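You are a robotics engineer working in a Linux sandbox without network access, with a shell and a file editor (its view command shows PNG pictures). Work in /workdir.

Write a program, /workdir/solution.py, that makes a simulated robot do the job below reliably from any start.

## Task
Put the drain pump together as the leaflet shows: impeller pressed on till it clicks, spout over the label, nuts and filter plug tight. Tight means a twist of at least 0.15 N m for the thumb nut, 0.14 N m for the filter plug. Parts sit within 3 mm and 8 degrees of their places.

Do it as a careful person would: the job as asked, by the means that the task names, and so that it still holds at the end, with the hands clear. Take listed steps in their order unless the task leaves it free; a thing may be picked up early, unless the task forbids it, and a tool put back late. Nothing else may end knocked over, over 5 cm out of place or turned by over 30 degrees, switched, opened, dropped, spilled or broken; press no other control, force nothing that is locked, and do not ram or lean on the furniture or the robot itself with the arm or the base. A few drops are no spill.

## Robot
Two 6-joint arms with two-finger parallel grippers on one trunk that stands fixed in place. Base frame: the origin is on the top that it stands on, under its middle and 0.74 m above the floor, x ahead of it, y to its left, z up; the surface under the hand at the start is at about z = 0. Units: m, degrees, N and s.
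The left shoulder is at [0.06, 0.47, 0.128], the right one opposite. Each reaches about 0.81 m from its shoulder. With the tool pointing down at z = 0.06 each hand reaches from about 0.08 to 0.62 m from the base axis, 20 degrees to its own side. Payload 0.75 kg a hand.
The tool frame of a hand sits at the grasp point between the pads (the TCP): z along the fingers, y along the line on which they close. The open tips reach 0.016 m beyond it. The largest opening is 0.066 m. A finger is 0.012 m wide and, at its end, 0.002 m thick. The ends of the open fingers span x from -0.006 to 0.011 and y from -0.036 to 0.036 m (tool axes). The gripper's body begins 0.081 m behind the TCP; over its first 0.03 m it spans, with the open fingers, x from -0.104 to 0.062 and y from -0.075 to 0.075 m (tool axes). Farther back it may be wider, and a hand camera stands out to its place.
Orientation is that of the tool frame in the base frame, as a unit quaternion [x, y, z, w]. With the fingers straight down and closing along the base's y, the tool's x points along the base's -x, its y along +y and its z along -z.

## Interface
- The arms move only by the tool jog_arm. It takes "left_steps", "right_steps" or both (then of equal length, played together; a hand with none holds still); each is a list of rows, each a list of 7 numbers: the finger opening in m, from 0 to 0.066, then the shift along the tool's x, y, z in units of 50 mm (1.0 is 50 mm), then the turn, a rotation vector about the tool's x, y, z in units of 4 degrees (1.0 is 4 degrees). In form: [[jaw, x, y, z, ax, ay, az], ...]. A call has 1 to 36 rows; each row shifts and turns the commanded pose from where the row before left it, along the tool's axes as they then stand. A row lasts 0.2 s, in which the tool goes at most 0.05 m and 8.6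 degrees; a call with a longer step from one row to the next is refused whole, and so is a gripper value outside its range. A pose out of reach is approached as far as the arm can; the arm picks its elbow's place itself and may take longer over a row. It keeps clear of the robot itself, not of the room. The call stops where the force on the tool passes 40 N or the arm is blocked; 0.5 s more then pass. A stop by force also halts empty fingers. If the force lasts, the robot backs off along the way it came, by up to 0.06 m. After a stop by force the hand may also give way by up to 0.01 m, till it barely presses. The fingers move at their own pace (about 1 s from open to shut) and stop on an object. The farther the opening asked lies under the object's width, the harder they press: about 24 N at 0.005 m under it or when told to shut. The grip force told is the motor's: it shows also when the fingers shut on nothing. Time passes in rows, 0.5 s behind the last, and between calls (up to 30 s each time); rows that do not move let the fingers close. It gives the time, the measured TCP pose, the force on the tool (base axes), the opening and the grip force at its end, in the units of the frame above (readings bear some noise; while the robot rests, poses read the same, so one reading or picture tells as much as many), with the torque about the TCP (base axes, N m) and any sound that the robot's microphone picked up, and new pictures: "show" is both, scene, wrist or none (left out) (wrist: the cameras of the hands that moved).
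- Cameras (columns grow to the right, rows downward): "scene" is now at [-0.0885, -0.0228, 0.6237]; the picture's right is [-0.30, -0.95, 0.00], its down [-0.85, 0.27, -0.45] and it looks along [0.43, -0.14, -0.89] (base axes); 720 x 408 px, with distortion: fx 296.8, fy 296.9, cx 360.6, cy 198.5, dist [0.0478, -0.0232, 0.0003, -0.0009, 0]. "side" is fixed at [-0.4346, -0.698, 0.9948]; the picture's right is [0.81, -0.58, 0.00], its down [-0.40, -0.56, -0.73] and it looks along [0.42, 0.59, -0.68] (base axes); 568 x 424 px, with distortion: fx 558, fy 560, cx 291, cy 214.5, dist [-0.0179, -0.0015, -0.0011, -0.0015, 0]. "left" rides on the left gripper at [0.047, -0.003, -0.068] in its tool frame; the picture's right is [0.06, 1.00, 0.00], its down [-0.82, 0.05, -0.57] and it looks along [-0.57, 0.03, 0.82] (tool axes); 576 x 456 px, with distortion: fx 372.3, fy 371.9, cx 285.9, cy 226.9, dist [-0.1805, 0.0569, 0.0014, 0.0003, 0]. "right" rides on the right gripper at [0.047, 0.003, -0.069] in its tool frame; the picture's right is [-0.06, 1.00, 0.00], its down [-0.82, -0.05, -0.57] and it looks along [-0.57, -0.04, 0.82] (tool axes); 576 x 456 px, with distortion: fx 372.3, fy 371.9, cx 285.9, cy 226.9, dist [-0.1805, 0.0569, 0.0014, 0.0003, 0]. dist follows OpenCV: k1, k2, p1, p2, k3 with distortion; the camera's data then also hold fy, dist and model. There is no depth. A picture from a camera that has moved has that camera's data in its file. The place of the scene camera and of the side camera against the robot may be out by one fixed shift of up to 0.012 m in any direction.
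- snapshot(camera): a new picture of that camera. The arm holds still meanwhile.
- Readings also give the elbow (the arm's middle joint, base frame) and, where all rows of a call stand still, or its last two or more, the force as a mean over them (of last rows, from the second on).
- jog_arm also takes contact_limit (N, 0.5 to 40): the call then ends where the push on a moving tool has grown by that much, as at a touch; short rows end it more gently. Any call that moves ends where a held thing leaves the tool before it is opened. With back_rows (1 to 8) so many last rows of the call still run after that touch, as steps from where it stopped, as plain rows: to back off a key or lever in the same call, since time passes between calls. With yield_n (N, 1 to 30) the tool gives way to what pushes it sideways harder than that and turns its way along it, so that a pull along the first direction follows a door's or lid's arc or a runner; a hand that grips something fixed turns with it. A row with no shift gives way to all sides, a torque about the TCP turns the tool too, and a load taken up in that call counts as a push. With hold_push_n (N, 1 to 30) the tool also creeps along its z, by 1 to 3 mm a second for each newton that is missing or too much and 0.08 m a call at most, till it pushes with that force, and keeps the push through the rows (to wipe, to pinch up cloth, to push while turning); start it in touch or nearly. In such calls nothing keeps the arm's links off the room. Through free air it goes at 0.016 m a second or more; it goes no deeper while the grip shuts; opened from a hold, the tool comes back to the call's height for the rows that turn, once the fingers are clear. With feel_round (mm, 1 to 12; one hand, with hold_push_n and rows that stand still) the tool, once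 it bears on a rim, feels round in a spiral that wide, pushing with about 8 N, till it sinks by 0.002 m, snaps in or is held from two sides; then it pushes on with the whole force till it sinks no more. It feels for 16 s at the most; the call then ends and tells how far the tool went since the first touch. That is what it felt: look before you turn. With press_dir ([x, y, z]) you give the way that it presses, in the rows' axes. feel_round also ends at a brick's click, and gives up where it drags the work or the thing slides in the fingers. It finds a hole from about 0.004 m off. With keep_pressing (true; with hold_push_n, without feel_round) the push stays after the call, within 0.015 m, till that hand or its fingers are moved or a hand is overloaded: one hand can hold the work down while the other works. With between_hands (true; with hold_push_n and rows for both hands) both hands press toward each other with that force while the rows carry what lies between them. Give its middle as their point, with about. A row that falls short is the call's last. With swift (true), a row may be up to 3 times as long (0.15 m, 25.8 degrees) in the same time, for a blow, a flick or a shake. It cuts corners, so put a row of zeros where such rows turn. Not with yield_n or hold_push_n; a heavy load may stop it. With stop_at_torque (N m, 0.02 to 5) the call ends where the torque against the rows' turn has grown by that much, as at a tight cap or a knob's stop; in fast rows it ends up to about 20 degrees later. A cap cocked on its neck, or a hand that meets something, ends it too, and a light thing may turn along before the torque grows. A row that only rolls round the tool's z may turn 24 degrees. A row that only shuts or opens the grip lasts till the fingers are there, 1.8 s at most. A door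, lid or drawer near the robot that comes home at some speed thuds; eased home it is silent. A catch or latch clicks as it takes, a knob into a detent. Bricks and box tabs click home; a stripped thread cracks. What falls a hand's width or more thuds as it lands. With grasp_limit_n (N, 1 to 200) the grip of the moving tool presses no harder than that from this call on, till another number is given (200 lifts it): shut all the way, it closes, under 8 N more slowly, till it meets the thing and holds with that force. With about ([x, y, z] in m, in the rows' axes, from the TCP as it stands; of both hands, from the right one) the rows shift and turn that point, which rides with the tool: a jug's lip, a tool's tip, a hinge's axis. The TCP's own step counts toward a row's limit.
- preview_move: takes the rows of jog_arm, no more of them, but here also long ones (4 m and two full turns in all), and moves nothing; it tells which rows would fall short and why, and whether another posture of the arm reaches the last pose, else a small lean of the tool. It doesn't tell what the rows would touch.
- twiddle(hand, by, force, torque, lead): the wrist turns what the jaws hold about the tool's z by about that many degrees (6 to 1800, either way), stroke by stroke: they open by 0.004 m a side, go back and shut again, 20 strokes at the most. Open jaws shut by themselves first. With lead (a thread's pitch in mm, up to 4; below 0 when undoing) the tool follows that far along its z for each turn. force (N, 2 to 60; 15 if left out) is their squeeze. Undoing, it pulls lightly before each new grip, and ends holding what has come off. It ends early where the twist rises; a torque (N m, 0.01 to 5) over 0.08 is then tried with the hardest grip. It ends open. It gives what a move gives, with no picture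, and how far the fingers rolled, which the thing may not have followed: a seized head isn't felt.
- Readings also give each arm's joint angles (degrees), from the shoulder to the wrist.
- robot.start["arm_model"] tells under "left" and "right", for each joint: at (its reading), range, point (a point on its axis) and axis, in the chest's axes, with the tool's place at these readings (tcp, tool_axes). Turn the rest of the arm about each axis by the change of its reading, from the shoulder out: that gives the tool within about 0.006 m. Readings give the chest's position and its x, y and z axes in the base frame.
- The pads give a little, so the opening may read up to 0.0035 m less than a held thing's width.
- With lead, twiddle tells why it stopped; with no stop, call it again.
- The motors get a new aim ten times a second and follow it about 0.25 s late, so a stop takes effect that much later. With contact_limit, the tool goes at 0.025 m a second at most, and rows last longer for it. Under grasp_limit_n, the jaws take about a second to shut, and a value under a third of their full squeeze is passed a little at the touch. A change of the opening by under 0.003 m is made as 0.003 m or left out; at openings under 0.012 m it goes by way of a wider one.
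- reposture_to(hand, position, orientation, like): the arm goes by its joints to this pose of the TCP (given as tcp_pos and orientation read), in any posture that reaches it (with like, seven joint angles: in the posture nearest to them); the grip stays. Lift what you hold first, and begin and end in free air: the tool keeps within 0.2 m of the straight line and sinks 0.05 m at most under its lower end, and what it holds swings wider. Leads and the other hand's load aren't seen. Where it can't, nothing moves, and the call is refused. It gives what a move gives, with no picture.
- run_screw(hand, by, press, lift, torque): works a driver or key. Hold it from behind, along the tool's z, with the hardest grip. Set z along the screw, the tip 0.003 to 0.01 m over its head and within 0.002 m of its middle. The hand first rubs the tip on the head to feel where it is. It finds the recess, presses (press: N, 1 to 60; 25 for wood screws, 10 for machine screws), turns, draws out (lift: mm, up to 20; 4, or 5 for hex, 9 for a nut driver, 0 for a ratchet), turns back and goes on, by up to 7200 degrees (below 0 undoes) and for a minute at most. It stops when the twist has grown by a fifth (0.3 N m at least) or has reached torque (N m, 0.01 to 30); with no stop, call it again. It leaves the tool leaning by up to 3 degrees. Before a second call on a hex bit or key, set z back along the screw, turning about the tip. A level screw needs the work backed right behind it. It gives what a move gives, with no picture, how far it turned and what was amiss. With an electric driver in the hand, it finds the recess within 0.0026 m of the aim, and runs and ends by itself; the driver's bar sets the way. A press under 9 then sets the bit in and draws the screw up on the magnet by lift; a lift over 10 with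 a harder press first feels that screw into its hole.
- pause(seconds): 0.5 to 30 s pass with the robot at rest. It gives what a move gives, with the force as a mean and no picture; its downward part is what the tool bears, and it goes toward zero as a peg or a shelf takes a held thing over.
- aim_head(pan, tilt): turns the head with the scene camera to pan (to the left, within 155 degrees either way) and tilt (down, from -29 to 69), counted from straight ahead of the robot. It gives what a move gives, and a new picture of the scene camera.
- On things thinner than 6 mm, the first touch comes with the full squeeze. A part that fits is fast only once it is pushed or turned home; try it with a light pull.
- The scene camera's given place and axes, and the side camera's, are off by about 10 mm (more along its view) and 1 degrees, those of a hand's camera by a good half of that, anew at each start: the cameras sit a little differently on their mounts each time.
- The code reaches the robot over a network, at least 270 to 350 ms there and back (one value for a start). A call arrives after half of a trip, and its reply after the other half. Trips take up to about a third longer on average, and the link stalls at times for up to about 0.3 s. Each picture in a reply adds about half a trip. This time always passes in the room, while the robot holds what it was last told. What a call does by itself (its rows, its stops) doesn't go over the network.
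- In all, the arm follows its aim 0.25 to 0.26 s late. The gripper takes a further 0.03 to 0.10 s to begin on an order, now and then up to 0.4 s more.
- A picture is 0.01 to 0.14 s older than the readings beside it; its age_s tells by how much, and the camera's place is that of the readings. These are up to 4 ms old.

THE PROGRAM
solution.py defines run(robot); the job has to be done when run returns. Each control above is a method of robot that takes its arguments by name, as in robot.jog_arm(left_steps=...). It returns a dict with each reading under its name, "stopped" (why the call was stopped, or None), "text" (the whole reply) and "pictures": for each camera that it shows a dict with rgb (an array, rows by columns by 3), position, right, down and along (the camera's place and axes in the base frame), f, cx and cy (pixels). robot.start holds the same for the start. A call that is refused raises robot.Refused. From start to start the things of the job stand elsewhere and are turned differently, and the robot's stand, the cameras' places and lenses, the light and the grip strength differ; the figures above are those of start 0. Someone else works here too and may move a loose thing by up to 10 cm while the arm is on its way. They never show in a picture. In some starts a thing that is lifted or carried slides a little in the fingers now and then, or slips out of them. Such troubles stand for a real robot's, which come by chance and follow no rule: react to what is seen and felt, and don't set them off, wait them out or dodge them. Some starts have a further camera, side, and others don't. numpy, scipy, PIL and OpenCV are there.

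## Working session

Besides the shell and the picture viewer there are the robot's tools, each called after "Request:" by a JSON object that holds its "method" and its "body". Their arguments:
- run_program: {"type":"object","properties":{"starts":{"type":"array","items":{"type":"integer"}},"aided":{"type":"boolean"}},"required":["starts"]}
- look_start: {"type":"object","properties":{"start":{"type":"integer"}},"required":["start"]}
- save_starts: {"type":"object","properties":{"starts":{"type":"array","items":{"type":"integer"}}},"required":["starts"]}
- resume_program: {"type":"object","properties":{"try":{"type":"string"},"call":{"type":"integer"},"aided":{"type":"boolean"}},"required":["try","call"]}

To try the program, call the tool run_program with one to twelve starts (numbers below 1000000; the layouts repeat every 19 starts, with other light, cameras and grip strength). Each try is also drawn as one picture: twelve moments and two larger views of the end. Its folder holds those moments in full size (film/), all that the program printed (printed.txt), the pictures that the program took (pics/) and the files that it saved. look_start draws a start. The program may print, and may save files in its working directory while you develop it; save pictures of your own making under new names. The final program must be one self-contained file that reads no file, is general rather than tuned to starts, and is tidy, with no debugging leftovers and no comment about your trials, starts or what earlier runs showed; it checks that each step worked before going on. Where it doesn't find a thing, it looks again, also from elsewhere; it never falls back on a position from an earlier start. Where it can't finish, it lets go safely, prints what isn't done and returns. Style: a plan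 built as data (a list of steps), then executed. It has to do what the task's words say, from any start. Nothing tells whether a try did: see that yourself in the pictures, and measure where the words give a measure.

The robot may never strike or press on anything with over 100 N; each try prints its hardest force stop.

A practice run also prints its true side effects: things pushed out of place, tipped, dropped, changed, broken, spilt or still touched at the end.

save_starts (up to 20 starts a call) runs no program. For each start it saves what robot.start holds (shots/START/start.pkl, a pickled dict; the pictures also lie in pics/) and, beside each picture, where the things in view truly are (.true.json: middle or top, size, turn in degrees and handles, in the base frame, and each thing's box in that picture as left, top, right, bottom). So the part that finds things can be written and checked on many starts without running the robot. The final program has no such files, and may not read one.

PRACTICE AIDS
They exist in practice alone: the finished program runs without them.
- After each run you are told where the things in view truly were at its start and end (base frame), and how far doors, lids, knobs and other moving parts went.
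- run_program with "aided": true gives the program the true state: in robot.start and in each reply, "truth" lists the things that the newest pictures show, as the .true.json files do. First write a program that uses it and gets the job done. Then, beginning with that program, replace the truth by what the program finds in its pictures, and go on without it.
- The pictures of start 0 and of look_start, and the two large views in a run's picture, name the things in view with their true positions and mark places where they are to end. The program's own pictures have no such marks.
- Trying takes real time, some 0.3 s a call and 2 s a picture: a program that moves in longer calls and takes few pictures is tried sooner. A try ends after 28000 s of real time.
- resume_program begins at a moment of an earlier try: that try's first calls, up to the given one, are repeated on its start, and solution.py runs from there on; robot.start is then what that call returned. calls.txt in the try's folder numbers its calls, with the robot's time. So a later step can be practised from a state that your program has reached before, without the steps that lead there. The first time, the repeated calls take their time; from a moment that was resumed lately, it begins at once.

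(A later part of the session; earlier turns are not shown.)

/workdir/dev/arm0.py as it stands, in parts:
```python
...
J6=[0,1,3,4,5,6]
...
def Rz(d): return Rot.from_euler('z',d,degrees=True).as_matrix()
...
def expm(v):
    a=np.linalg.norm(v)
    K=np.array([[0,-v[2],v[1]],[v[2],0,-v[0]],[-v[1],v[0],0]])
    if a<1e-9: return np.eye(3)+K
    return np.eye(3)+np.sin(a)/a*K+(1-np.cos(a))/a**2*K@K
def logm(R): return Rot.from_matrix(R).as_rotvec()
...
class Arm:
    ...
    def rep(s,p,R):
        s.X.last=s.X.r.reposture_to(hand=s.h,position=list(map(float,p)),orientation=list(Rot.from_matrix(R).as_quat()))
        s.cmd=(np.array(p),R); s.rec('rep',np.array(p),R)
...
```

View /workdir/pics/m.png

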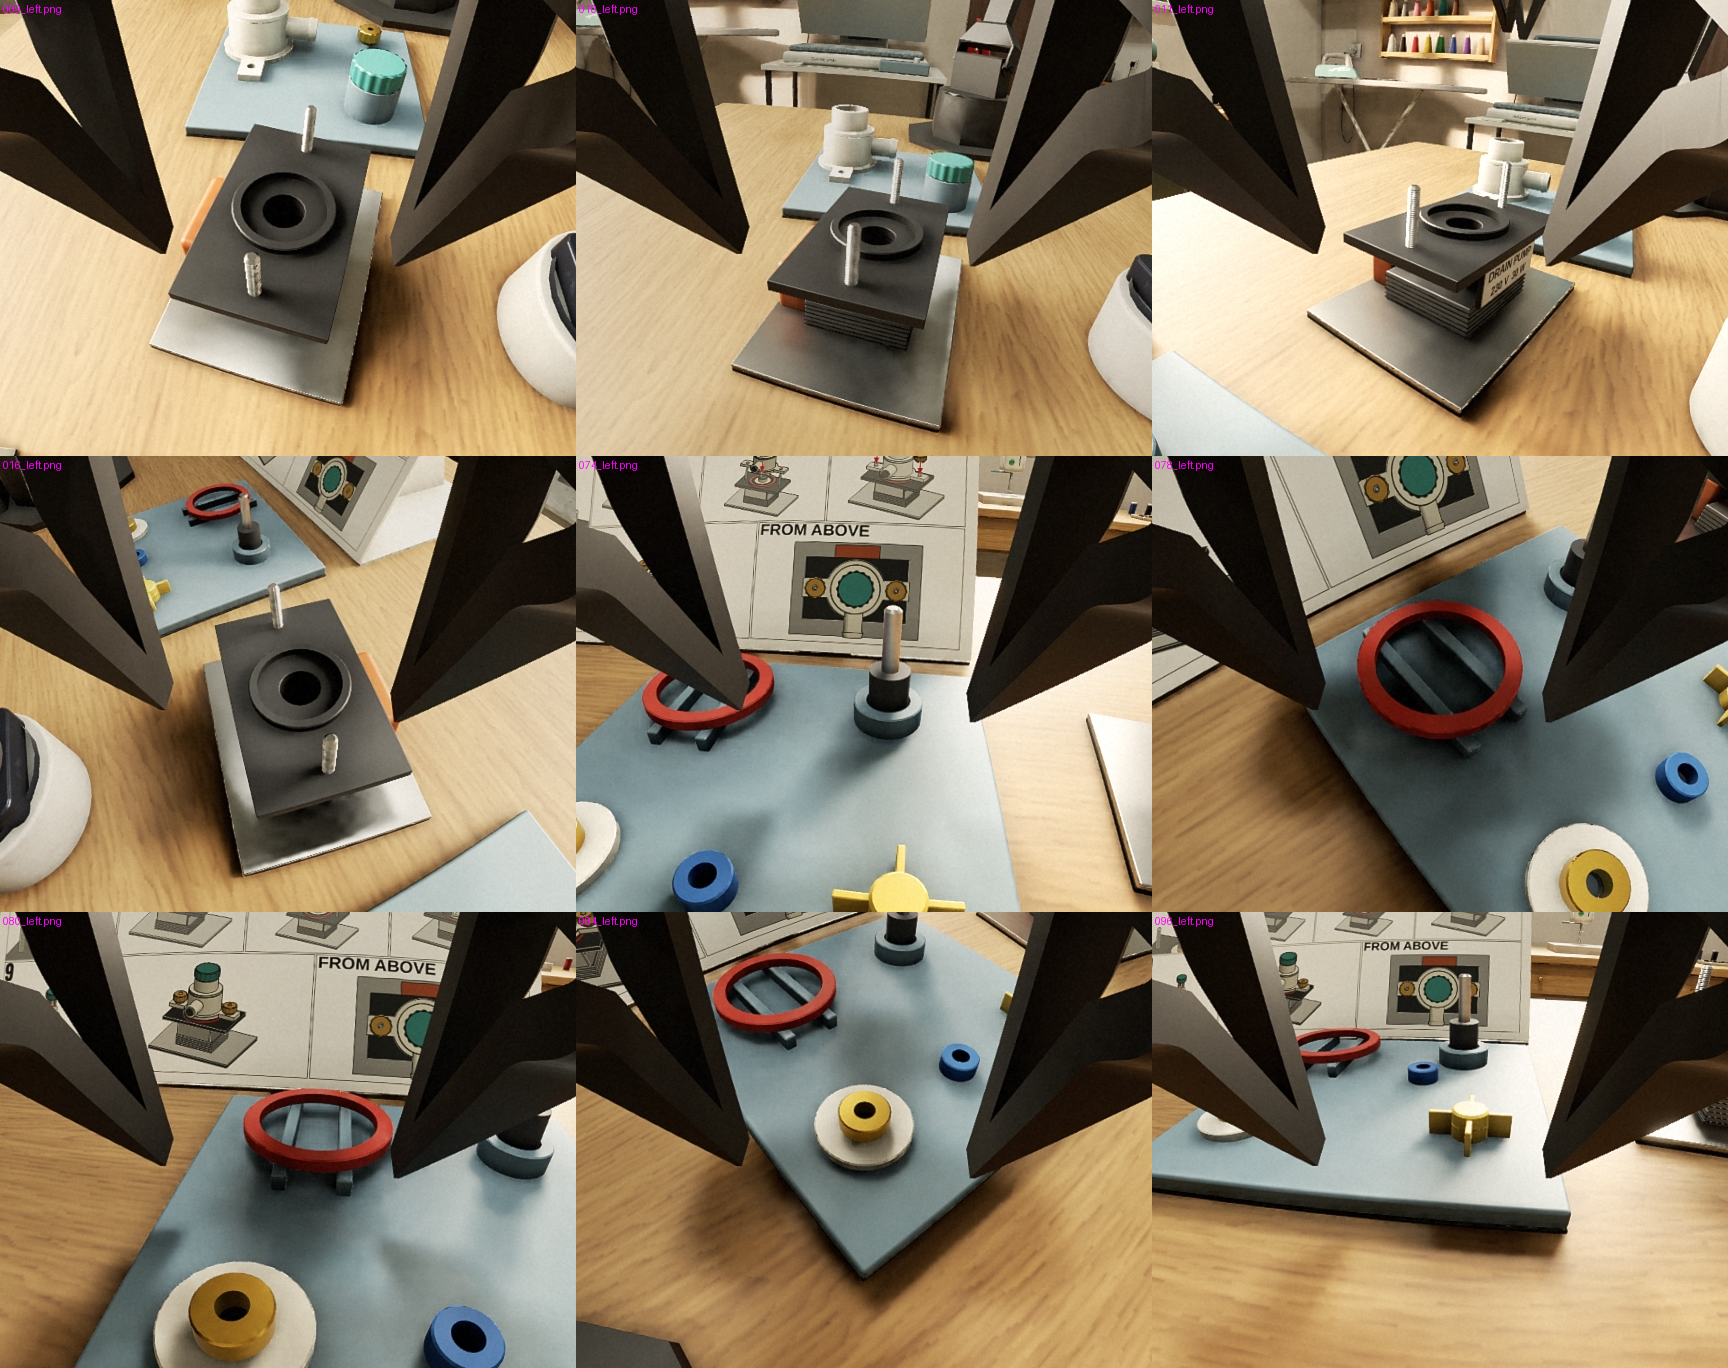

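View /workdir/pics/m2.png

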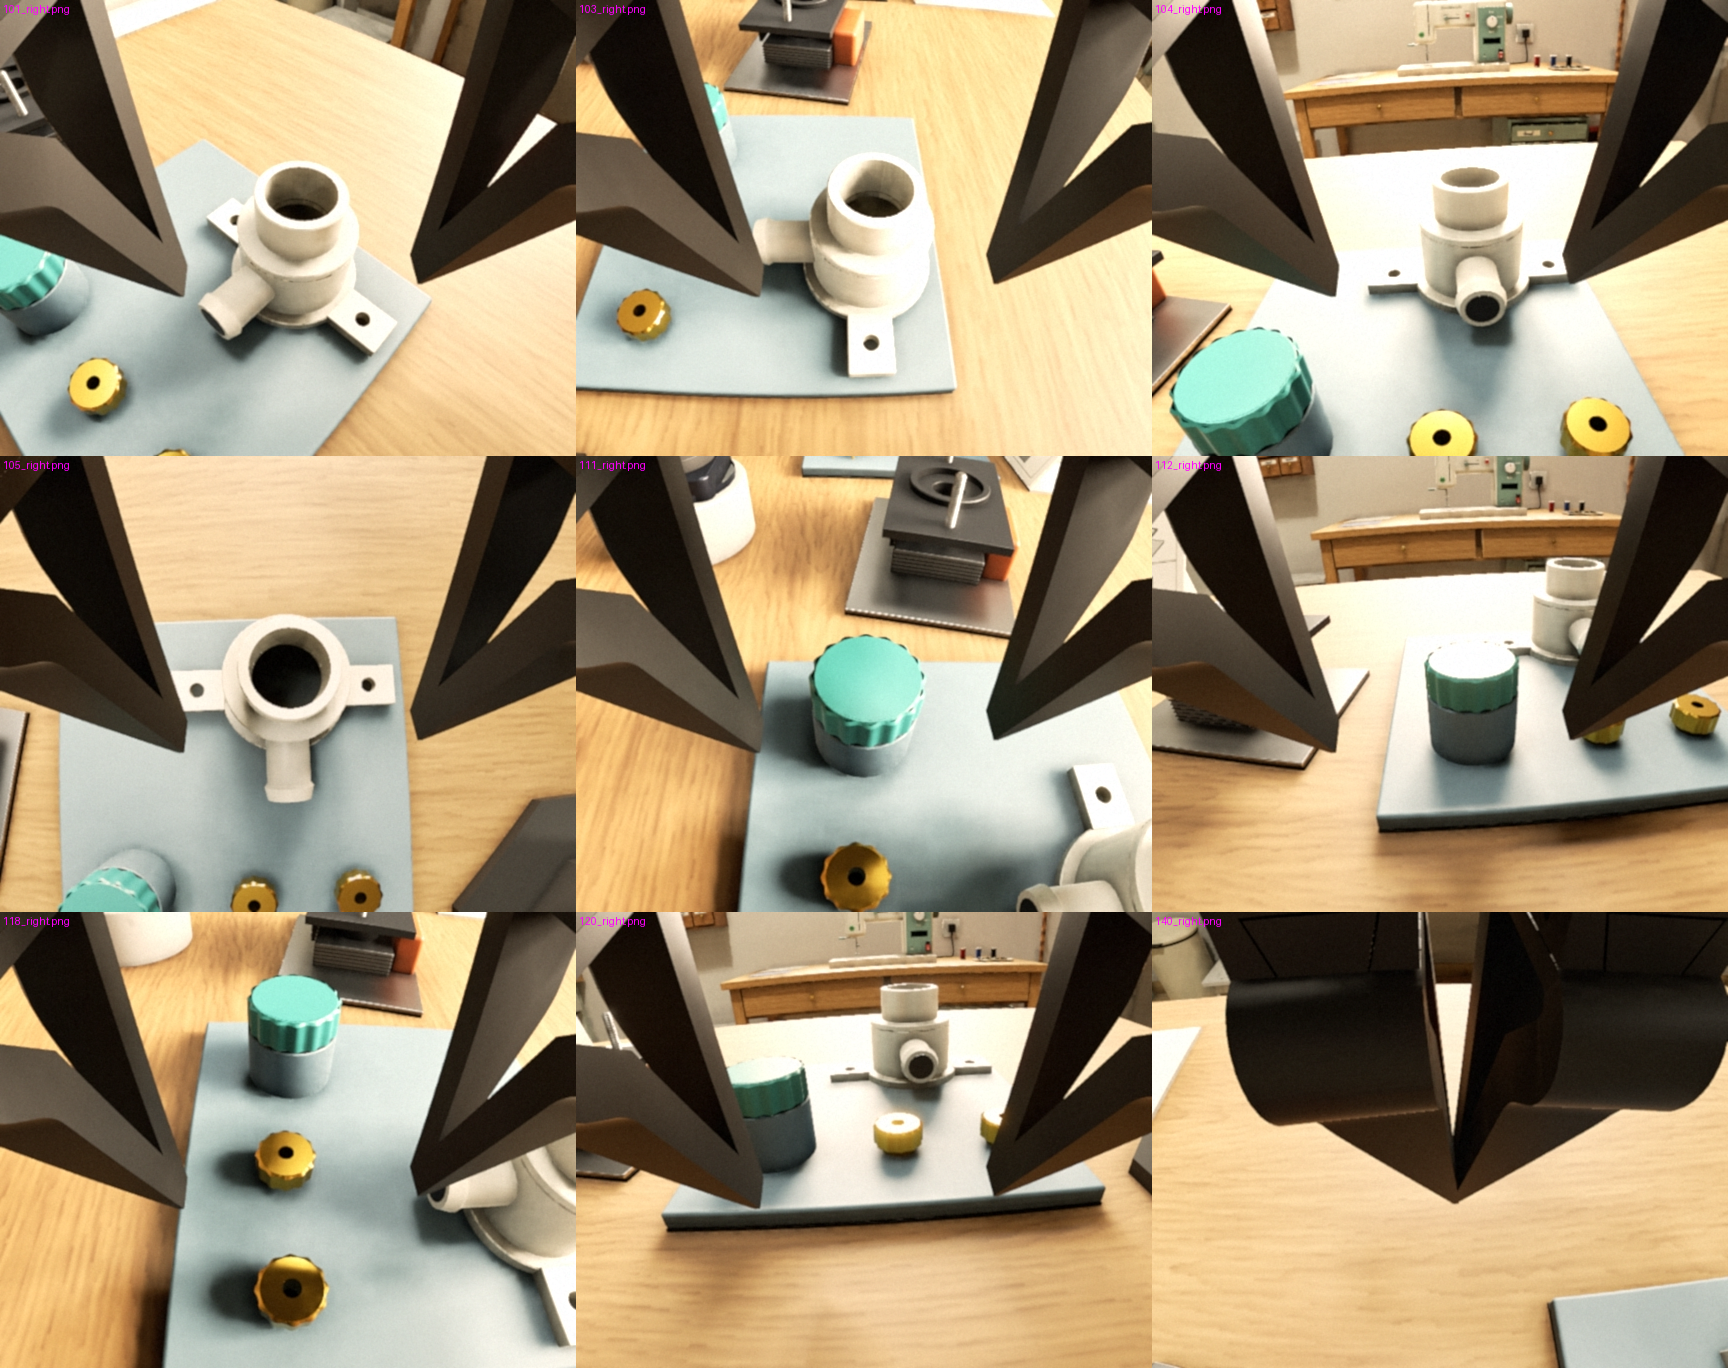

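```bash
cd /workdir; cat > dev/vis0.py <<'EOF'
import numpy as np, cv2, pickle, json
from scipy.spatial.transform import Rotation as Rot
from scipy.optimize import least_squares
from arm0 import expm,logm,Rz,Kin,J6
class View:
    def __init__(s,pic):
        s.rgb=pic['rgb'];s.img=cv2.GaussianBlur(np.sqrt(s.rgb.astype(np.float32)+4)*16,(0,0),0.6)
        s.f=np.array([pic['f'],pic['fy']]);s.c=np.array([pic['cx'],pic['cy']]);s.d=np.array(pic['dist'])
        s.R=Rot.from_matrix(np.array([pic['right'],pic['down'],pic['along']]).T).as_matrix();s.p=np.array(pic['position'])
        s.h,s.w=s.rgb.shape[:2]
    def pix(s,P):
        z=np.maximum(P[...,2],1e-3);x=P[...,0]/z;y=P[...,1]/z;r2=np.minimum(x*x+y*y,2.0);k1,k2,p1,p2,k3=s.d
        g=1+r2*(k1+r2*(k2+r2*k3))
        return np.stack([x*g+2*p1*x*y+p2*(r2+2*x*x),y*g+p1*(r2+2*y*y)+2*p2*x*y],-1)*s.f+s.c
    def ray(s,uv):
        K=np.array([[s.f[0],0,s.c[0]],[0,s.f[1],s.c[1]],[0,0,1]])
        n=cv2.undistortPointsIter(np.array(uv,float).reshape(-1,1,2),K,s.d,None,None,(3,50,1e-9)).reshape(-1,2)
        return np.c_[n,np.ones(len(n))]
    def sample(s,uv,img=None):
        return cv2.remap(s.img if img is None else img,uv[...,0].astype(np.float32),uv[...,1].astype(np.float32),cv2.INTER_LINEAR,borderMode=cv2.BORDER_REPLICATE)
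    def edges(s,uv,n,reach):
        t=np.stack([-n[:,1],n[:,0]],1);k=np.arange(-reach-1.5,reach+1.6,0.5)
        prof=sum(s.sample(uv[:,None]+k[None,:,None]*n[:,None]+a*t[:,None]) for a in (-1.5,0,1.5))/3
        g=np.linalg.norm(prof[:,2:]-prof[:,:-2],axis=2)/1.73;k=k[1:-1]
        peak=(g[:,1:-1]>=g[:,2:])&(g[:,1:-1]>g[:,:-2])
        sc=np.where(peak,np.minimum(g[:,1:-1],25)**0.7*np.exp(-0.5*(k[1:-1]/(0.7*reach))**2),0)
        i=sc.argmax(1)+1;r=np.arange(len(i))
        a,b,c=g[r,i-1],g[r,i],g[r,i+1]
        off=k[i]+0.5*np.clip(0.5*(a-c)/np.minimum(a-2*b+c,-1e-6),-1,1)
        ok=(sc.max(1)>0)&(b>2.5)&(uv[:,0]>3)&(uv[:,0]<s.w-4)&(uv[:,1]>3)&(uv[:,1]<s.h-4)
        return off,ok,b
def circle(c,r,n=40):
    a=np.arange(n)*2*np.pi/n
    N=np.c_[np.cos(a),np.sin(a),0*a]
    return np.array(c)+r*N,np.c_[-np.sin(a),np.cos(a),0*a],N
def seg(a,b,n=15):
    a=np.array(a,float);b=np.array(b,float);t=(np.arange(n)+.5)[:,None]/n
    return a+t*(b-a),np.tile((b-a)/np.linalg.norm(b-a),(n,1))
def sil(c,r,z0,z1,eye,n=6):
    d=eye[:2]-np.array(c[:2]);L=np.linalg.norm(d);d=d/L;ca=min(r/L,1);sa=np.sqrt(1-ca*ca);out=[]
    for sg in (1,-1):
        q=np.array(c[:2])+r*(ca*d+sg*sa*np.array([-d[1],d[0]]))
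        out.append(seg([*q,z0],[*q,z1],n))
    return np.vstack([o[0] for o in out]),np.vstack([o[1] for o in out])
def draw(v,uv,ok=None,scale=2,extra=None):
    im=cv2.resize(v.rgb[:,:,::-1],None,fx=scale,fy=scale,interpolation=cv2.INTER_CUBIC)
    for i,q in enumerate(uv):
        if np.abs(q).max()>3000: continue
        cv2.circle(im,tuple(np.round(((q+.5)*scale-.5)*16).astype(int)),20,(0,255,0) if ok is None or ok[i] else (255,0,255),-1,cv2.LINE_AA,4)
    return im[::-1,::-1].copy()
def tile(ims,cols,out):
    h=max(i.shape[0] for i in ims);w=max(i.shape[1] for i in ims)
    W=np.zeros((h*((len(ims)+cols-1)//cols),w*cols,3),np.uint8)
    for k,i in enumerate(ims): W[k//cols*h:k//cols*h+i.shape[0],k%cols*w:k%cols*w+i.shape[1]]=i
    cv2.imwrite(out,W)
def bundle(views,poses,model,par,free,reaches=(8,5,3,2,2),prior=None,fixpose=False):
    """poses: list of (R,t) object->camera"""
    par=dict(par)
    for reach in reaches:
        obs=[]
        for v,(R,t) in zip(views,poses):
            eye=-R.T@t;X,T,vis=model(par,eye)
            uv=v.pix(X@R.T+t);d=v.pix((X+T*1e-4)@R.T+t)-uv;d/=np.linalg.norm(d,axis=1)[:,None]+1e-12
            n=np.c_[-d[:,1],d[:,0]];off,ok,b=v.edges(uv,n,reach);ok&=vis
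            if hasattr(v,'mask'): ok&=v.sample(uv[None],v.mask)[0]<0.5
            obs.append((uv+off[:,None]*n,n,ok))
        def res1(i,P,dx):
            R,t=poses[i];R=R@expm(dx[:3]);t=t+dx[3:]
            X,T,vis=model(P,-R.T@t);q,n,ok=obs[i]
            return (((views[i].pix(X@R.T+t)-q)*n).sum(1))[ok]
        for it in range(4):
            nf=len(free);H=np.eye(nf+6*len(views))*1e2;g=np.zeros(len(H));allr=[]
            for i in range(len(views)):
                r=res1(i,par,np.zeros(6));J=[]
                for k in free: J.append((res1(i,{**par,k:par[k]+1e-5},np.zeros(6))-r)/1e-5)
                for k in range(6): J.append((res1(i,par,np.eye(6)[k]*1e-5)-r)/1e-5*(0 if fixpose else 1))
                J=np.array(J).T;w=1/(1+(r/(0.2*reach))**2);idx=np.r_[:nf,nf+6*i:nf+6*i+6]
                H[np.ix_(idx,idx)]+=J.T@(J*w[:,None]);g[idx]+=J.T@(w*r);allr.append(r)
            d=-np.linalg.solve(H,g)
            for j,k in enumerate(free): par[k]+=d[j]
            for i in range(len(views)):
                dx=d[nf+6*i:nf+6*i+6];poses[i]=(poses[i][0]@expm(dx[:3]),poses[i][1]+dx[3:])
        print('reach',reach,'med',[round(float(np.median(np.abs(r))),2) for r in allr])
    sd=np.sqrt(np.diag(np.linalg.inv(H)))[:nf]*0.4
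    print({k:(round(par[k]*1000,2),round(sd[j]*1000,2)) for j,k in enumerate(free)})
    return par,poses,obs
def cat(parts):
    X=np.vstack([p[0] for p in parts]);T=np.vstack([p[1] for p in parts])
    vis=np.concatenate([np.broadcast_to(p[2] if len(p)>2 else True,len(p[0])) for p in parts])
    return X,T,vis
def ring(c,r,eye,n=40,side=0,lim=0.0):
    X,T,N=circle(c,r,n);e=eye-X;e[:,2]=0;f=(N*e).sum(1)/np.linalg.norm(e,axis=1)
    return X,T,(f*side>lim) if side else True
def pnp(v,X,uv_rot):
    uv=np.array([v.w-1,v.h-1])-np.array(uv_rot,float)
    n=v.ray(uv)[:,:2]
    ok,rv,tv=cv2.solvePnP(np.array(X,float),n.reshape(-1,1,2).copy(),np.eye(3),None,flags=cv2.SOLVEPNP_SQPNP)
    return expm(rv.ravel()),tv.ravel()
EOF
cat > dev/b_motor.py <<'EOF'
from vis0 import *
log=pickle.load(open('../runs/004_start0/log.pkl','rb'))
rs=[l[3] for l in log if l[0]=='motor']
views=[View(r['pictures']['left']) for r in rs]
def model(P,eye):
    a,b,z=P['a'],P['b'],P['z'];parts=[]
    C=[(a,b),(-a,b),(-a,-b),(a,-b)]
    for i in range(4):
        p,q=np.array(C[i]),np.array(C[(i+1)%4]);m=(p+q)/2
        parts.append(seg([*p,z],[*q,z],25))
        parts.append((*seg([*p,P['zb']],[*q,P['zb']],15),(eye[:2]-m)@m/np.linalg.norm(m)>0.04))
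    B=[(.075,.055),(-.075,.055),(-.075,-.055),(.075,-.055)]
    for i in range(4):
        p,q=np.array(B[i]),np.array(B[(i+1)%4]);m=(p+q)/2
        X,T=seg([*p,P['z0']],[*q,P['z0']],20)
        h=X+(eye-X)*((z-X[:,2])/(eye[2]-X[:,2]))[:,None];h2=X+(eye-X)*((z-.02-X[:,2])/(eye[2]-X[:,2]))[:,None]
        parts.append((X,T,~((np.abs(h[:,0])<a+.003)&(np.abs(h[:,1])<b+.003))&~((np.abs(h2[:,0])<a+.003)&(np.abs(h2[:,1])<b+.003))))
    parts+=[ring([0,0,P['zs']],P['ro'],eye,60),ring([0,0,P['zs']],P['ri'],eye,60),ring([0,0,P['zf']],P['rb'],eye),ring([0,0,z],P['ro'],eye,60,1,.5),ring([0,0,P['zf']],P['ri'],eye,60,-1,.5)]
    for sg in (1,-1): parts.append(sil([sg*P['s'],0],P['rs'],z+.003,.084,eye))
    return cat(parts)
par=dict(a=.065,b=.04,z=.06,zb=.054,z0=.004,zs=.065,zf=.06,ro=.026,ri=.022,rb=.011,s=.05,rs=.003)
v=views[4]
X=[[.075,.055,.004],[-.075,.055,.004],[-.075,-.055,.004],[.05,0,.087],[-.05,0,.087],[0,0,.06]]
R,t=pnp(v,X[1:]+[[.075,-.055,.004]],[[151,343],[345,402],[311,107],[252,258],[283,211],[382,192]])
Ro=Rz(-101);po=np.array([.19,-.032,0])
print(t, v.R.T@(po-v.p), np.degrees(logm(R@(v.R.T@Ro).T)))
for nm,uv,z in [('c1',(170,295),.06),('c2',(328,340),.06),('c3',(255,124),.06),('c4',(370,152),.06),('s',(254,290),.06)]:
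    d=R.T@v.ray([575-uv[0],455-uv[1]])[0];e=-R.T@t;print(nm,e+d*(z-e[2])/d[2])
# correction in camera frame
dR=R@(v.R.T@Ro).T;dt=t-dR@v.R.T@(po-v.p)
poses=[(dR@w.R.T@Ro,dR@w.R.T@(po-w.p)+dt) for w in views]
tile([draw(w,w.pix(model(par,-R.T@t)[0]@R.T+t),scale=1) for w,(R,t) in zip(views,poses)],4,'../pics/m.png')
EOF
cd dev; python3 b_motor.py
```

```text
[ 0.00454951 -0.02268527  0.24068803] [-0.00061881 -0.03458946  0.21860093] [-0.05805275  1.13912122  2.0668028 ]
c1 [-0.06269899  0.03501057  0.06      ]
c2 [-0.06267018 -0.03652128  0.06      ]
c3 [0.05685709 0.03507026 0.06      ]
c4 [ 0.05396656 -0.03731355  0.06      ]
s [-0.04936792  0.00010369  0.06      ]
```

View /workdir/pics/m.png

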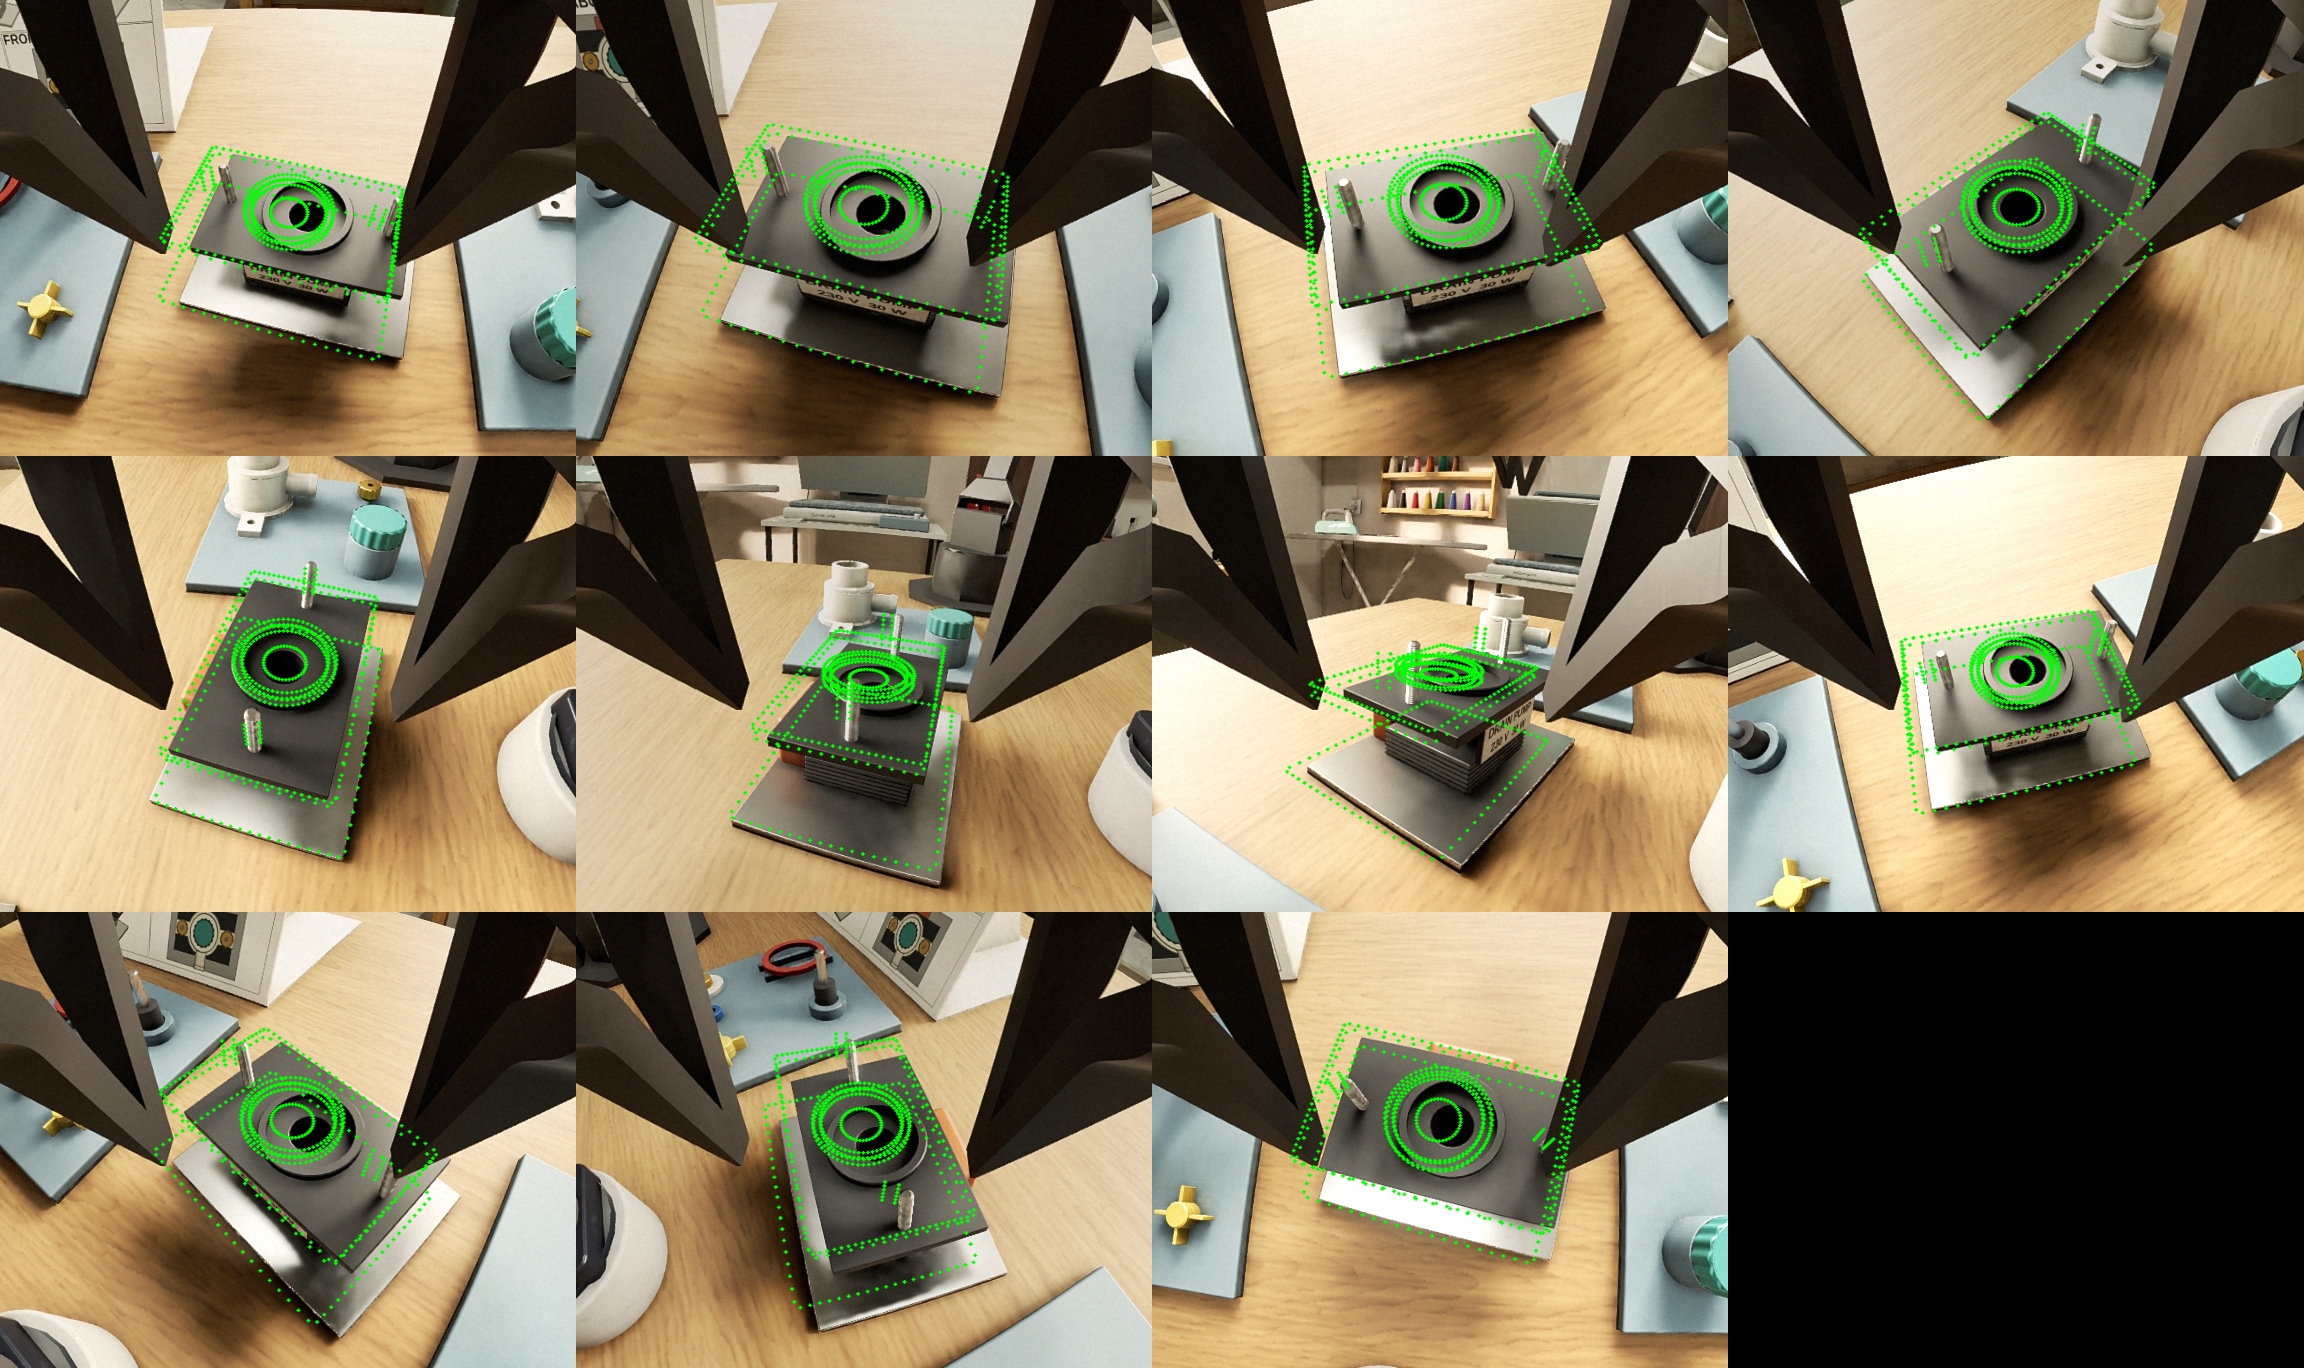

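```bash
cd /workdir/dev; python3 - <<'EOF'
s=open('b_motor.py').read()
s=s[:s.index("v=views[4]")]+'''
Ro=Rz(-101);po=np.array([.19,-.032,0])
def pts(P):
    a,b,z=P['a'],P['b'],P['z'];d={}
    for sx,nx in((-1,'-'),(1,'+')):
        for sy,ny in((-1,'-'),(1,'+')):
            d['f'+nx+ny]=[sx*a,sy*b,z];d['b'+nx+ny]=[sx*.075,sy*.055,.004]
        d['t'+nx]=[sx*P['s'],0,.087];d['s'+nx]=[sx*P['s'],0,z]
    d['c']=[0,0,z];return d
clk={0:{'f--':(190,249),'f+-':(401,295),'f-+':(234,155),'b--':(180,302),'b+-':(401,357),'t-':(224,166),'s-':(232,202),'s+':(389,236),'c':(306,215)},
1:{'f--':(728,255),'f+-':(1006,322),'f-+':(787,136),'b--':(721,319),'b+-':(999,394),'t-':(770,149),'s-':(782,192),'c':(880,214)},
2:{'f--':(1343,303),'f-+':(1326,171),'f++':(1538,133),'b--':(1341,375),'b+-':(1605,307),'t-':(1344,184),'s-':(1358,227),'c':(1450,203)},
3:{'f--':(1981,347),'f++':(2048,118),'b--':(1988,416),'b-+':(1865,273),'t-':(1937,231),'s-':(1947,266),'t+':(2095,118),'c':(2019,207)},
4:{'f-+':(170,751),'f--':(328,796),'f++':(255,580),'f+-':(370,608),'b-+':(151,799),'b--':(345,858),'t-':(252,714),'t+':(311,563),'c':(283,667)},
5:{'f-+':(768,737),'f--':(925,774),'b-+':(733,821),'b--':(940,881),'b+-':(960,713),'t-':(853,686),'s-':(852,740),'t+':(899,616)},
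6:{'f-+':(1344,690),'f--':(1430,734),'b-+':(1308,769),'b--':(1461,865),'b+-':(1573,739),'t-':(1414,643),'s-':(1410,702),'t+':(1506,621)},
7:{'f--':(1938,748),'f-+':(1922,644),'f++':(2096,612),'b--':(1933,808),'b+-':(2150,756),'t-':(1941,654),'t+':(2112,624),'c':(2026,671)},
8:{'f--':(185,1113),'f+-':(352,1271),'f-+':(278,1042),'b+-':(340,1335),'b++':(460,1194),'t-':(242,1046),'c':(309,1129)},
9:{'f--':(792,1081),'f+-':(832,1269),'f++':(987,1228),'f-+':(905,1056),'b+-':(820,1330),'b++':(1006,1273),'t+':(906,1197),'t-':(851,1043),'c':(876,1140)},
10:{'f--':(1320,1164),'f+-':(1553,1226),'f-+':(1361,1038),'b--':(1320,1197),'b+-':(1550,1258),'t-':(1345,1081),'c':(1449,1125)}}
keys=['a','b','z','s']
def unp(x):
    P={**par,**dict(zip(keys,x[:4]))};return P,[(expm(x[4+6*i:7+6*i])@w.R.T@Ro,w.R.T@(po-w.p)+x[7+6*i:10+6*i]) for i,w in enumerate(views)]
def f(x):
    P,ps=unp(x);D=pts(P);r=[]
    for i,c in clk.items():
        for k,(u,vv) in c.items():
            r+=list(views[i].pix(ps[i][0]@np.array(D[k])+ps[i][1])-[575-u%576,455-vv%456])
    return np.array(r)
o=least_squares(f,np.r_[[par[k] for k in keys],np.zeros(66)],loss='soft_l1');par,poses=unp(o.x);print(par,np.abs(o.fun).mean())
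z=par['z'];par.update(zb=z-.005,zs=z+.004,zf=z,ro=.0265,ri=.0225,rb=.011)
par,poses,obs=bundle(views,poses,model,par,['a','b','z','zb','zs','zf','ro','ri','rb','s','rs'],reaches=(5,4,3,2,2,2))
pickle.dump((par,poses),open('motor_fit.pkl','wb'))
tile([draw(w,w.pix(model(par,-R.T@t)[0]@R.T+t)[o[2]],scale=2)[200:850,250:950] for w,(R,t),o in list(zip(views,poses,obs))[1:7]],3,'../pics/m.png')
'''
open('b_motor.py','w').write(s)
EOF
python3 b_motor.py
```

```text
{'a': np.float64(0.05994150582155895), 'b': np.float64(0.036804233028631186), 'z': np.float64(0.05593301360791601), 'zb': 0.054, 'z0': 0.004, 'zs': 0.065, 'zf': 0.06, 'ro': 0.026, 'ri': 0.022, 'rb': 0.011, 's': np.float64(0.04758923815242671), 'rs': 0.003} 0.9742646181680735
reach 5 med [0.24, 0.32, 0.42, 0.34, 0.29, 0.4, 0.43, 0.25, 0.36, 0.35, 0.34]
reach 4 med [0.15, 0.23, 0.19, 0.23, 0.25, 0.38, 0.38, 0.16, 0.25, 0.29, 0.26]
reach 3 med [0.14, 0.21, 0.2, 0.2, 0.23, 0.33, 0.33, 0.16, 0.22, 0.26, 0.24]
reach 2 med [0.14, 0.21, 0.19, 0.17, 0.21, 0.31, 0.32, 0.16, 0.23, 0.26, 0.22]
reach 2 med [0.14, 0.21, 0.18, 0.18, 0.21, 0.32, 0.34, 0.16, 0.21, 0.26, 0.22]
reach 2 med [0.14, 0.21, 0.17, 0.18, 0.21, 0.31, 0.33, 0.16, 0.21, 0.26, 0.23]
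{'a': (np.float64(60.14), np.float64(0.03)), 'b': (np.float64(36.98), np.float64(0.02)), 'z': (np.float64(54.96), np.float64(0.06)), 'zb': (np.float64(49.49), np.float64(0.07)), 'zs': (np.float64(59.89), np.float64(0.06)), 'zf': (np.float64(55.5), np.float64(0.06)), 'ro': (np.float64(26.01), np.float64(0.02)), 'ri': (np.float64(22.23), np.float64(0.01)), 'rb': (np.float64(10.75), np.float64(0.02)), 's': (np.float64(47.23), np.float64(0.03)), 'rs': (np.float64(2.99), np.float64(0.02))}
```

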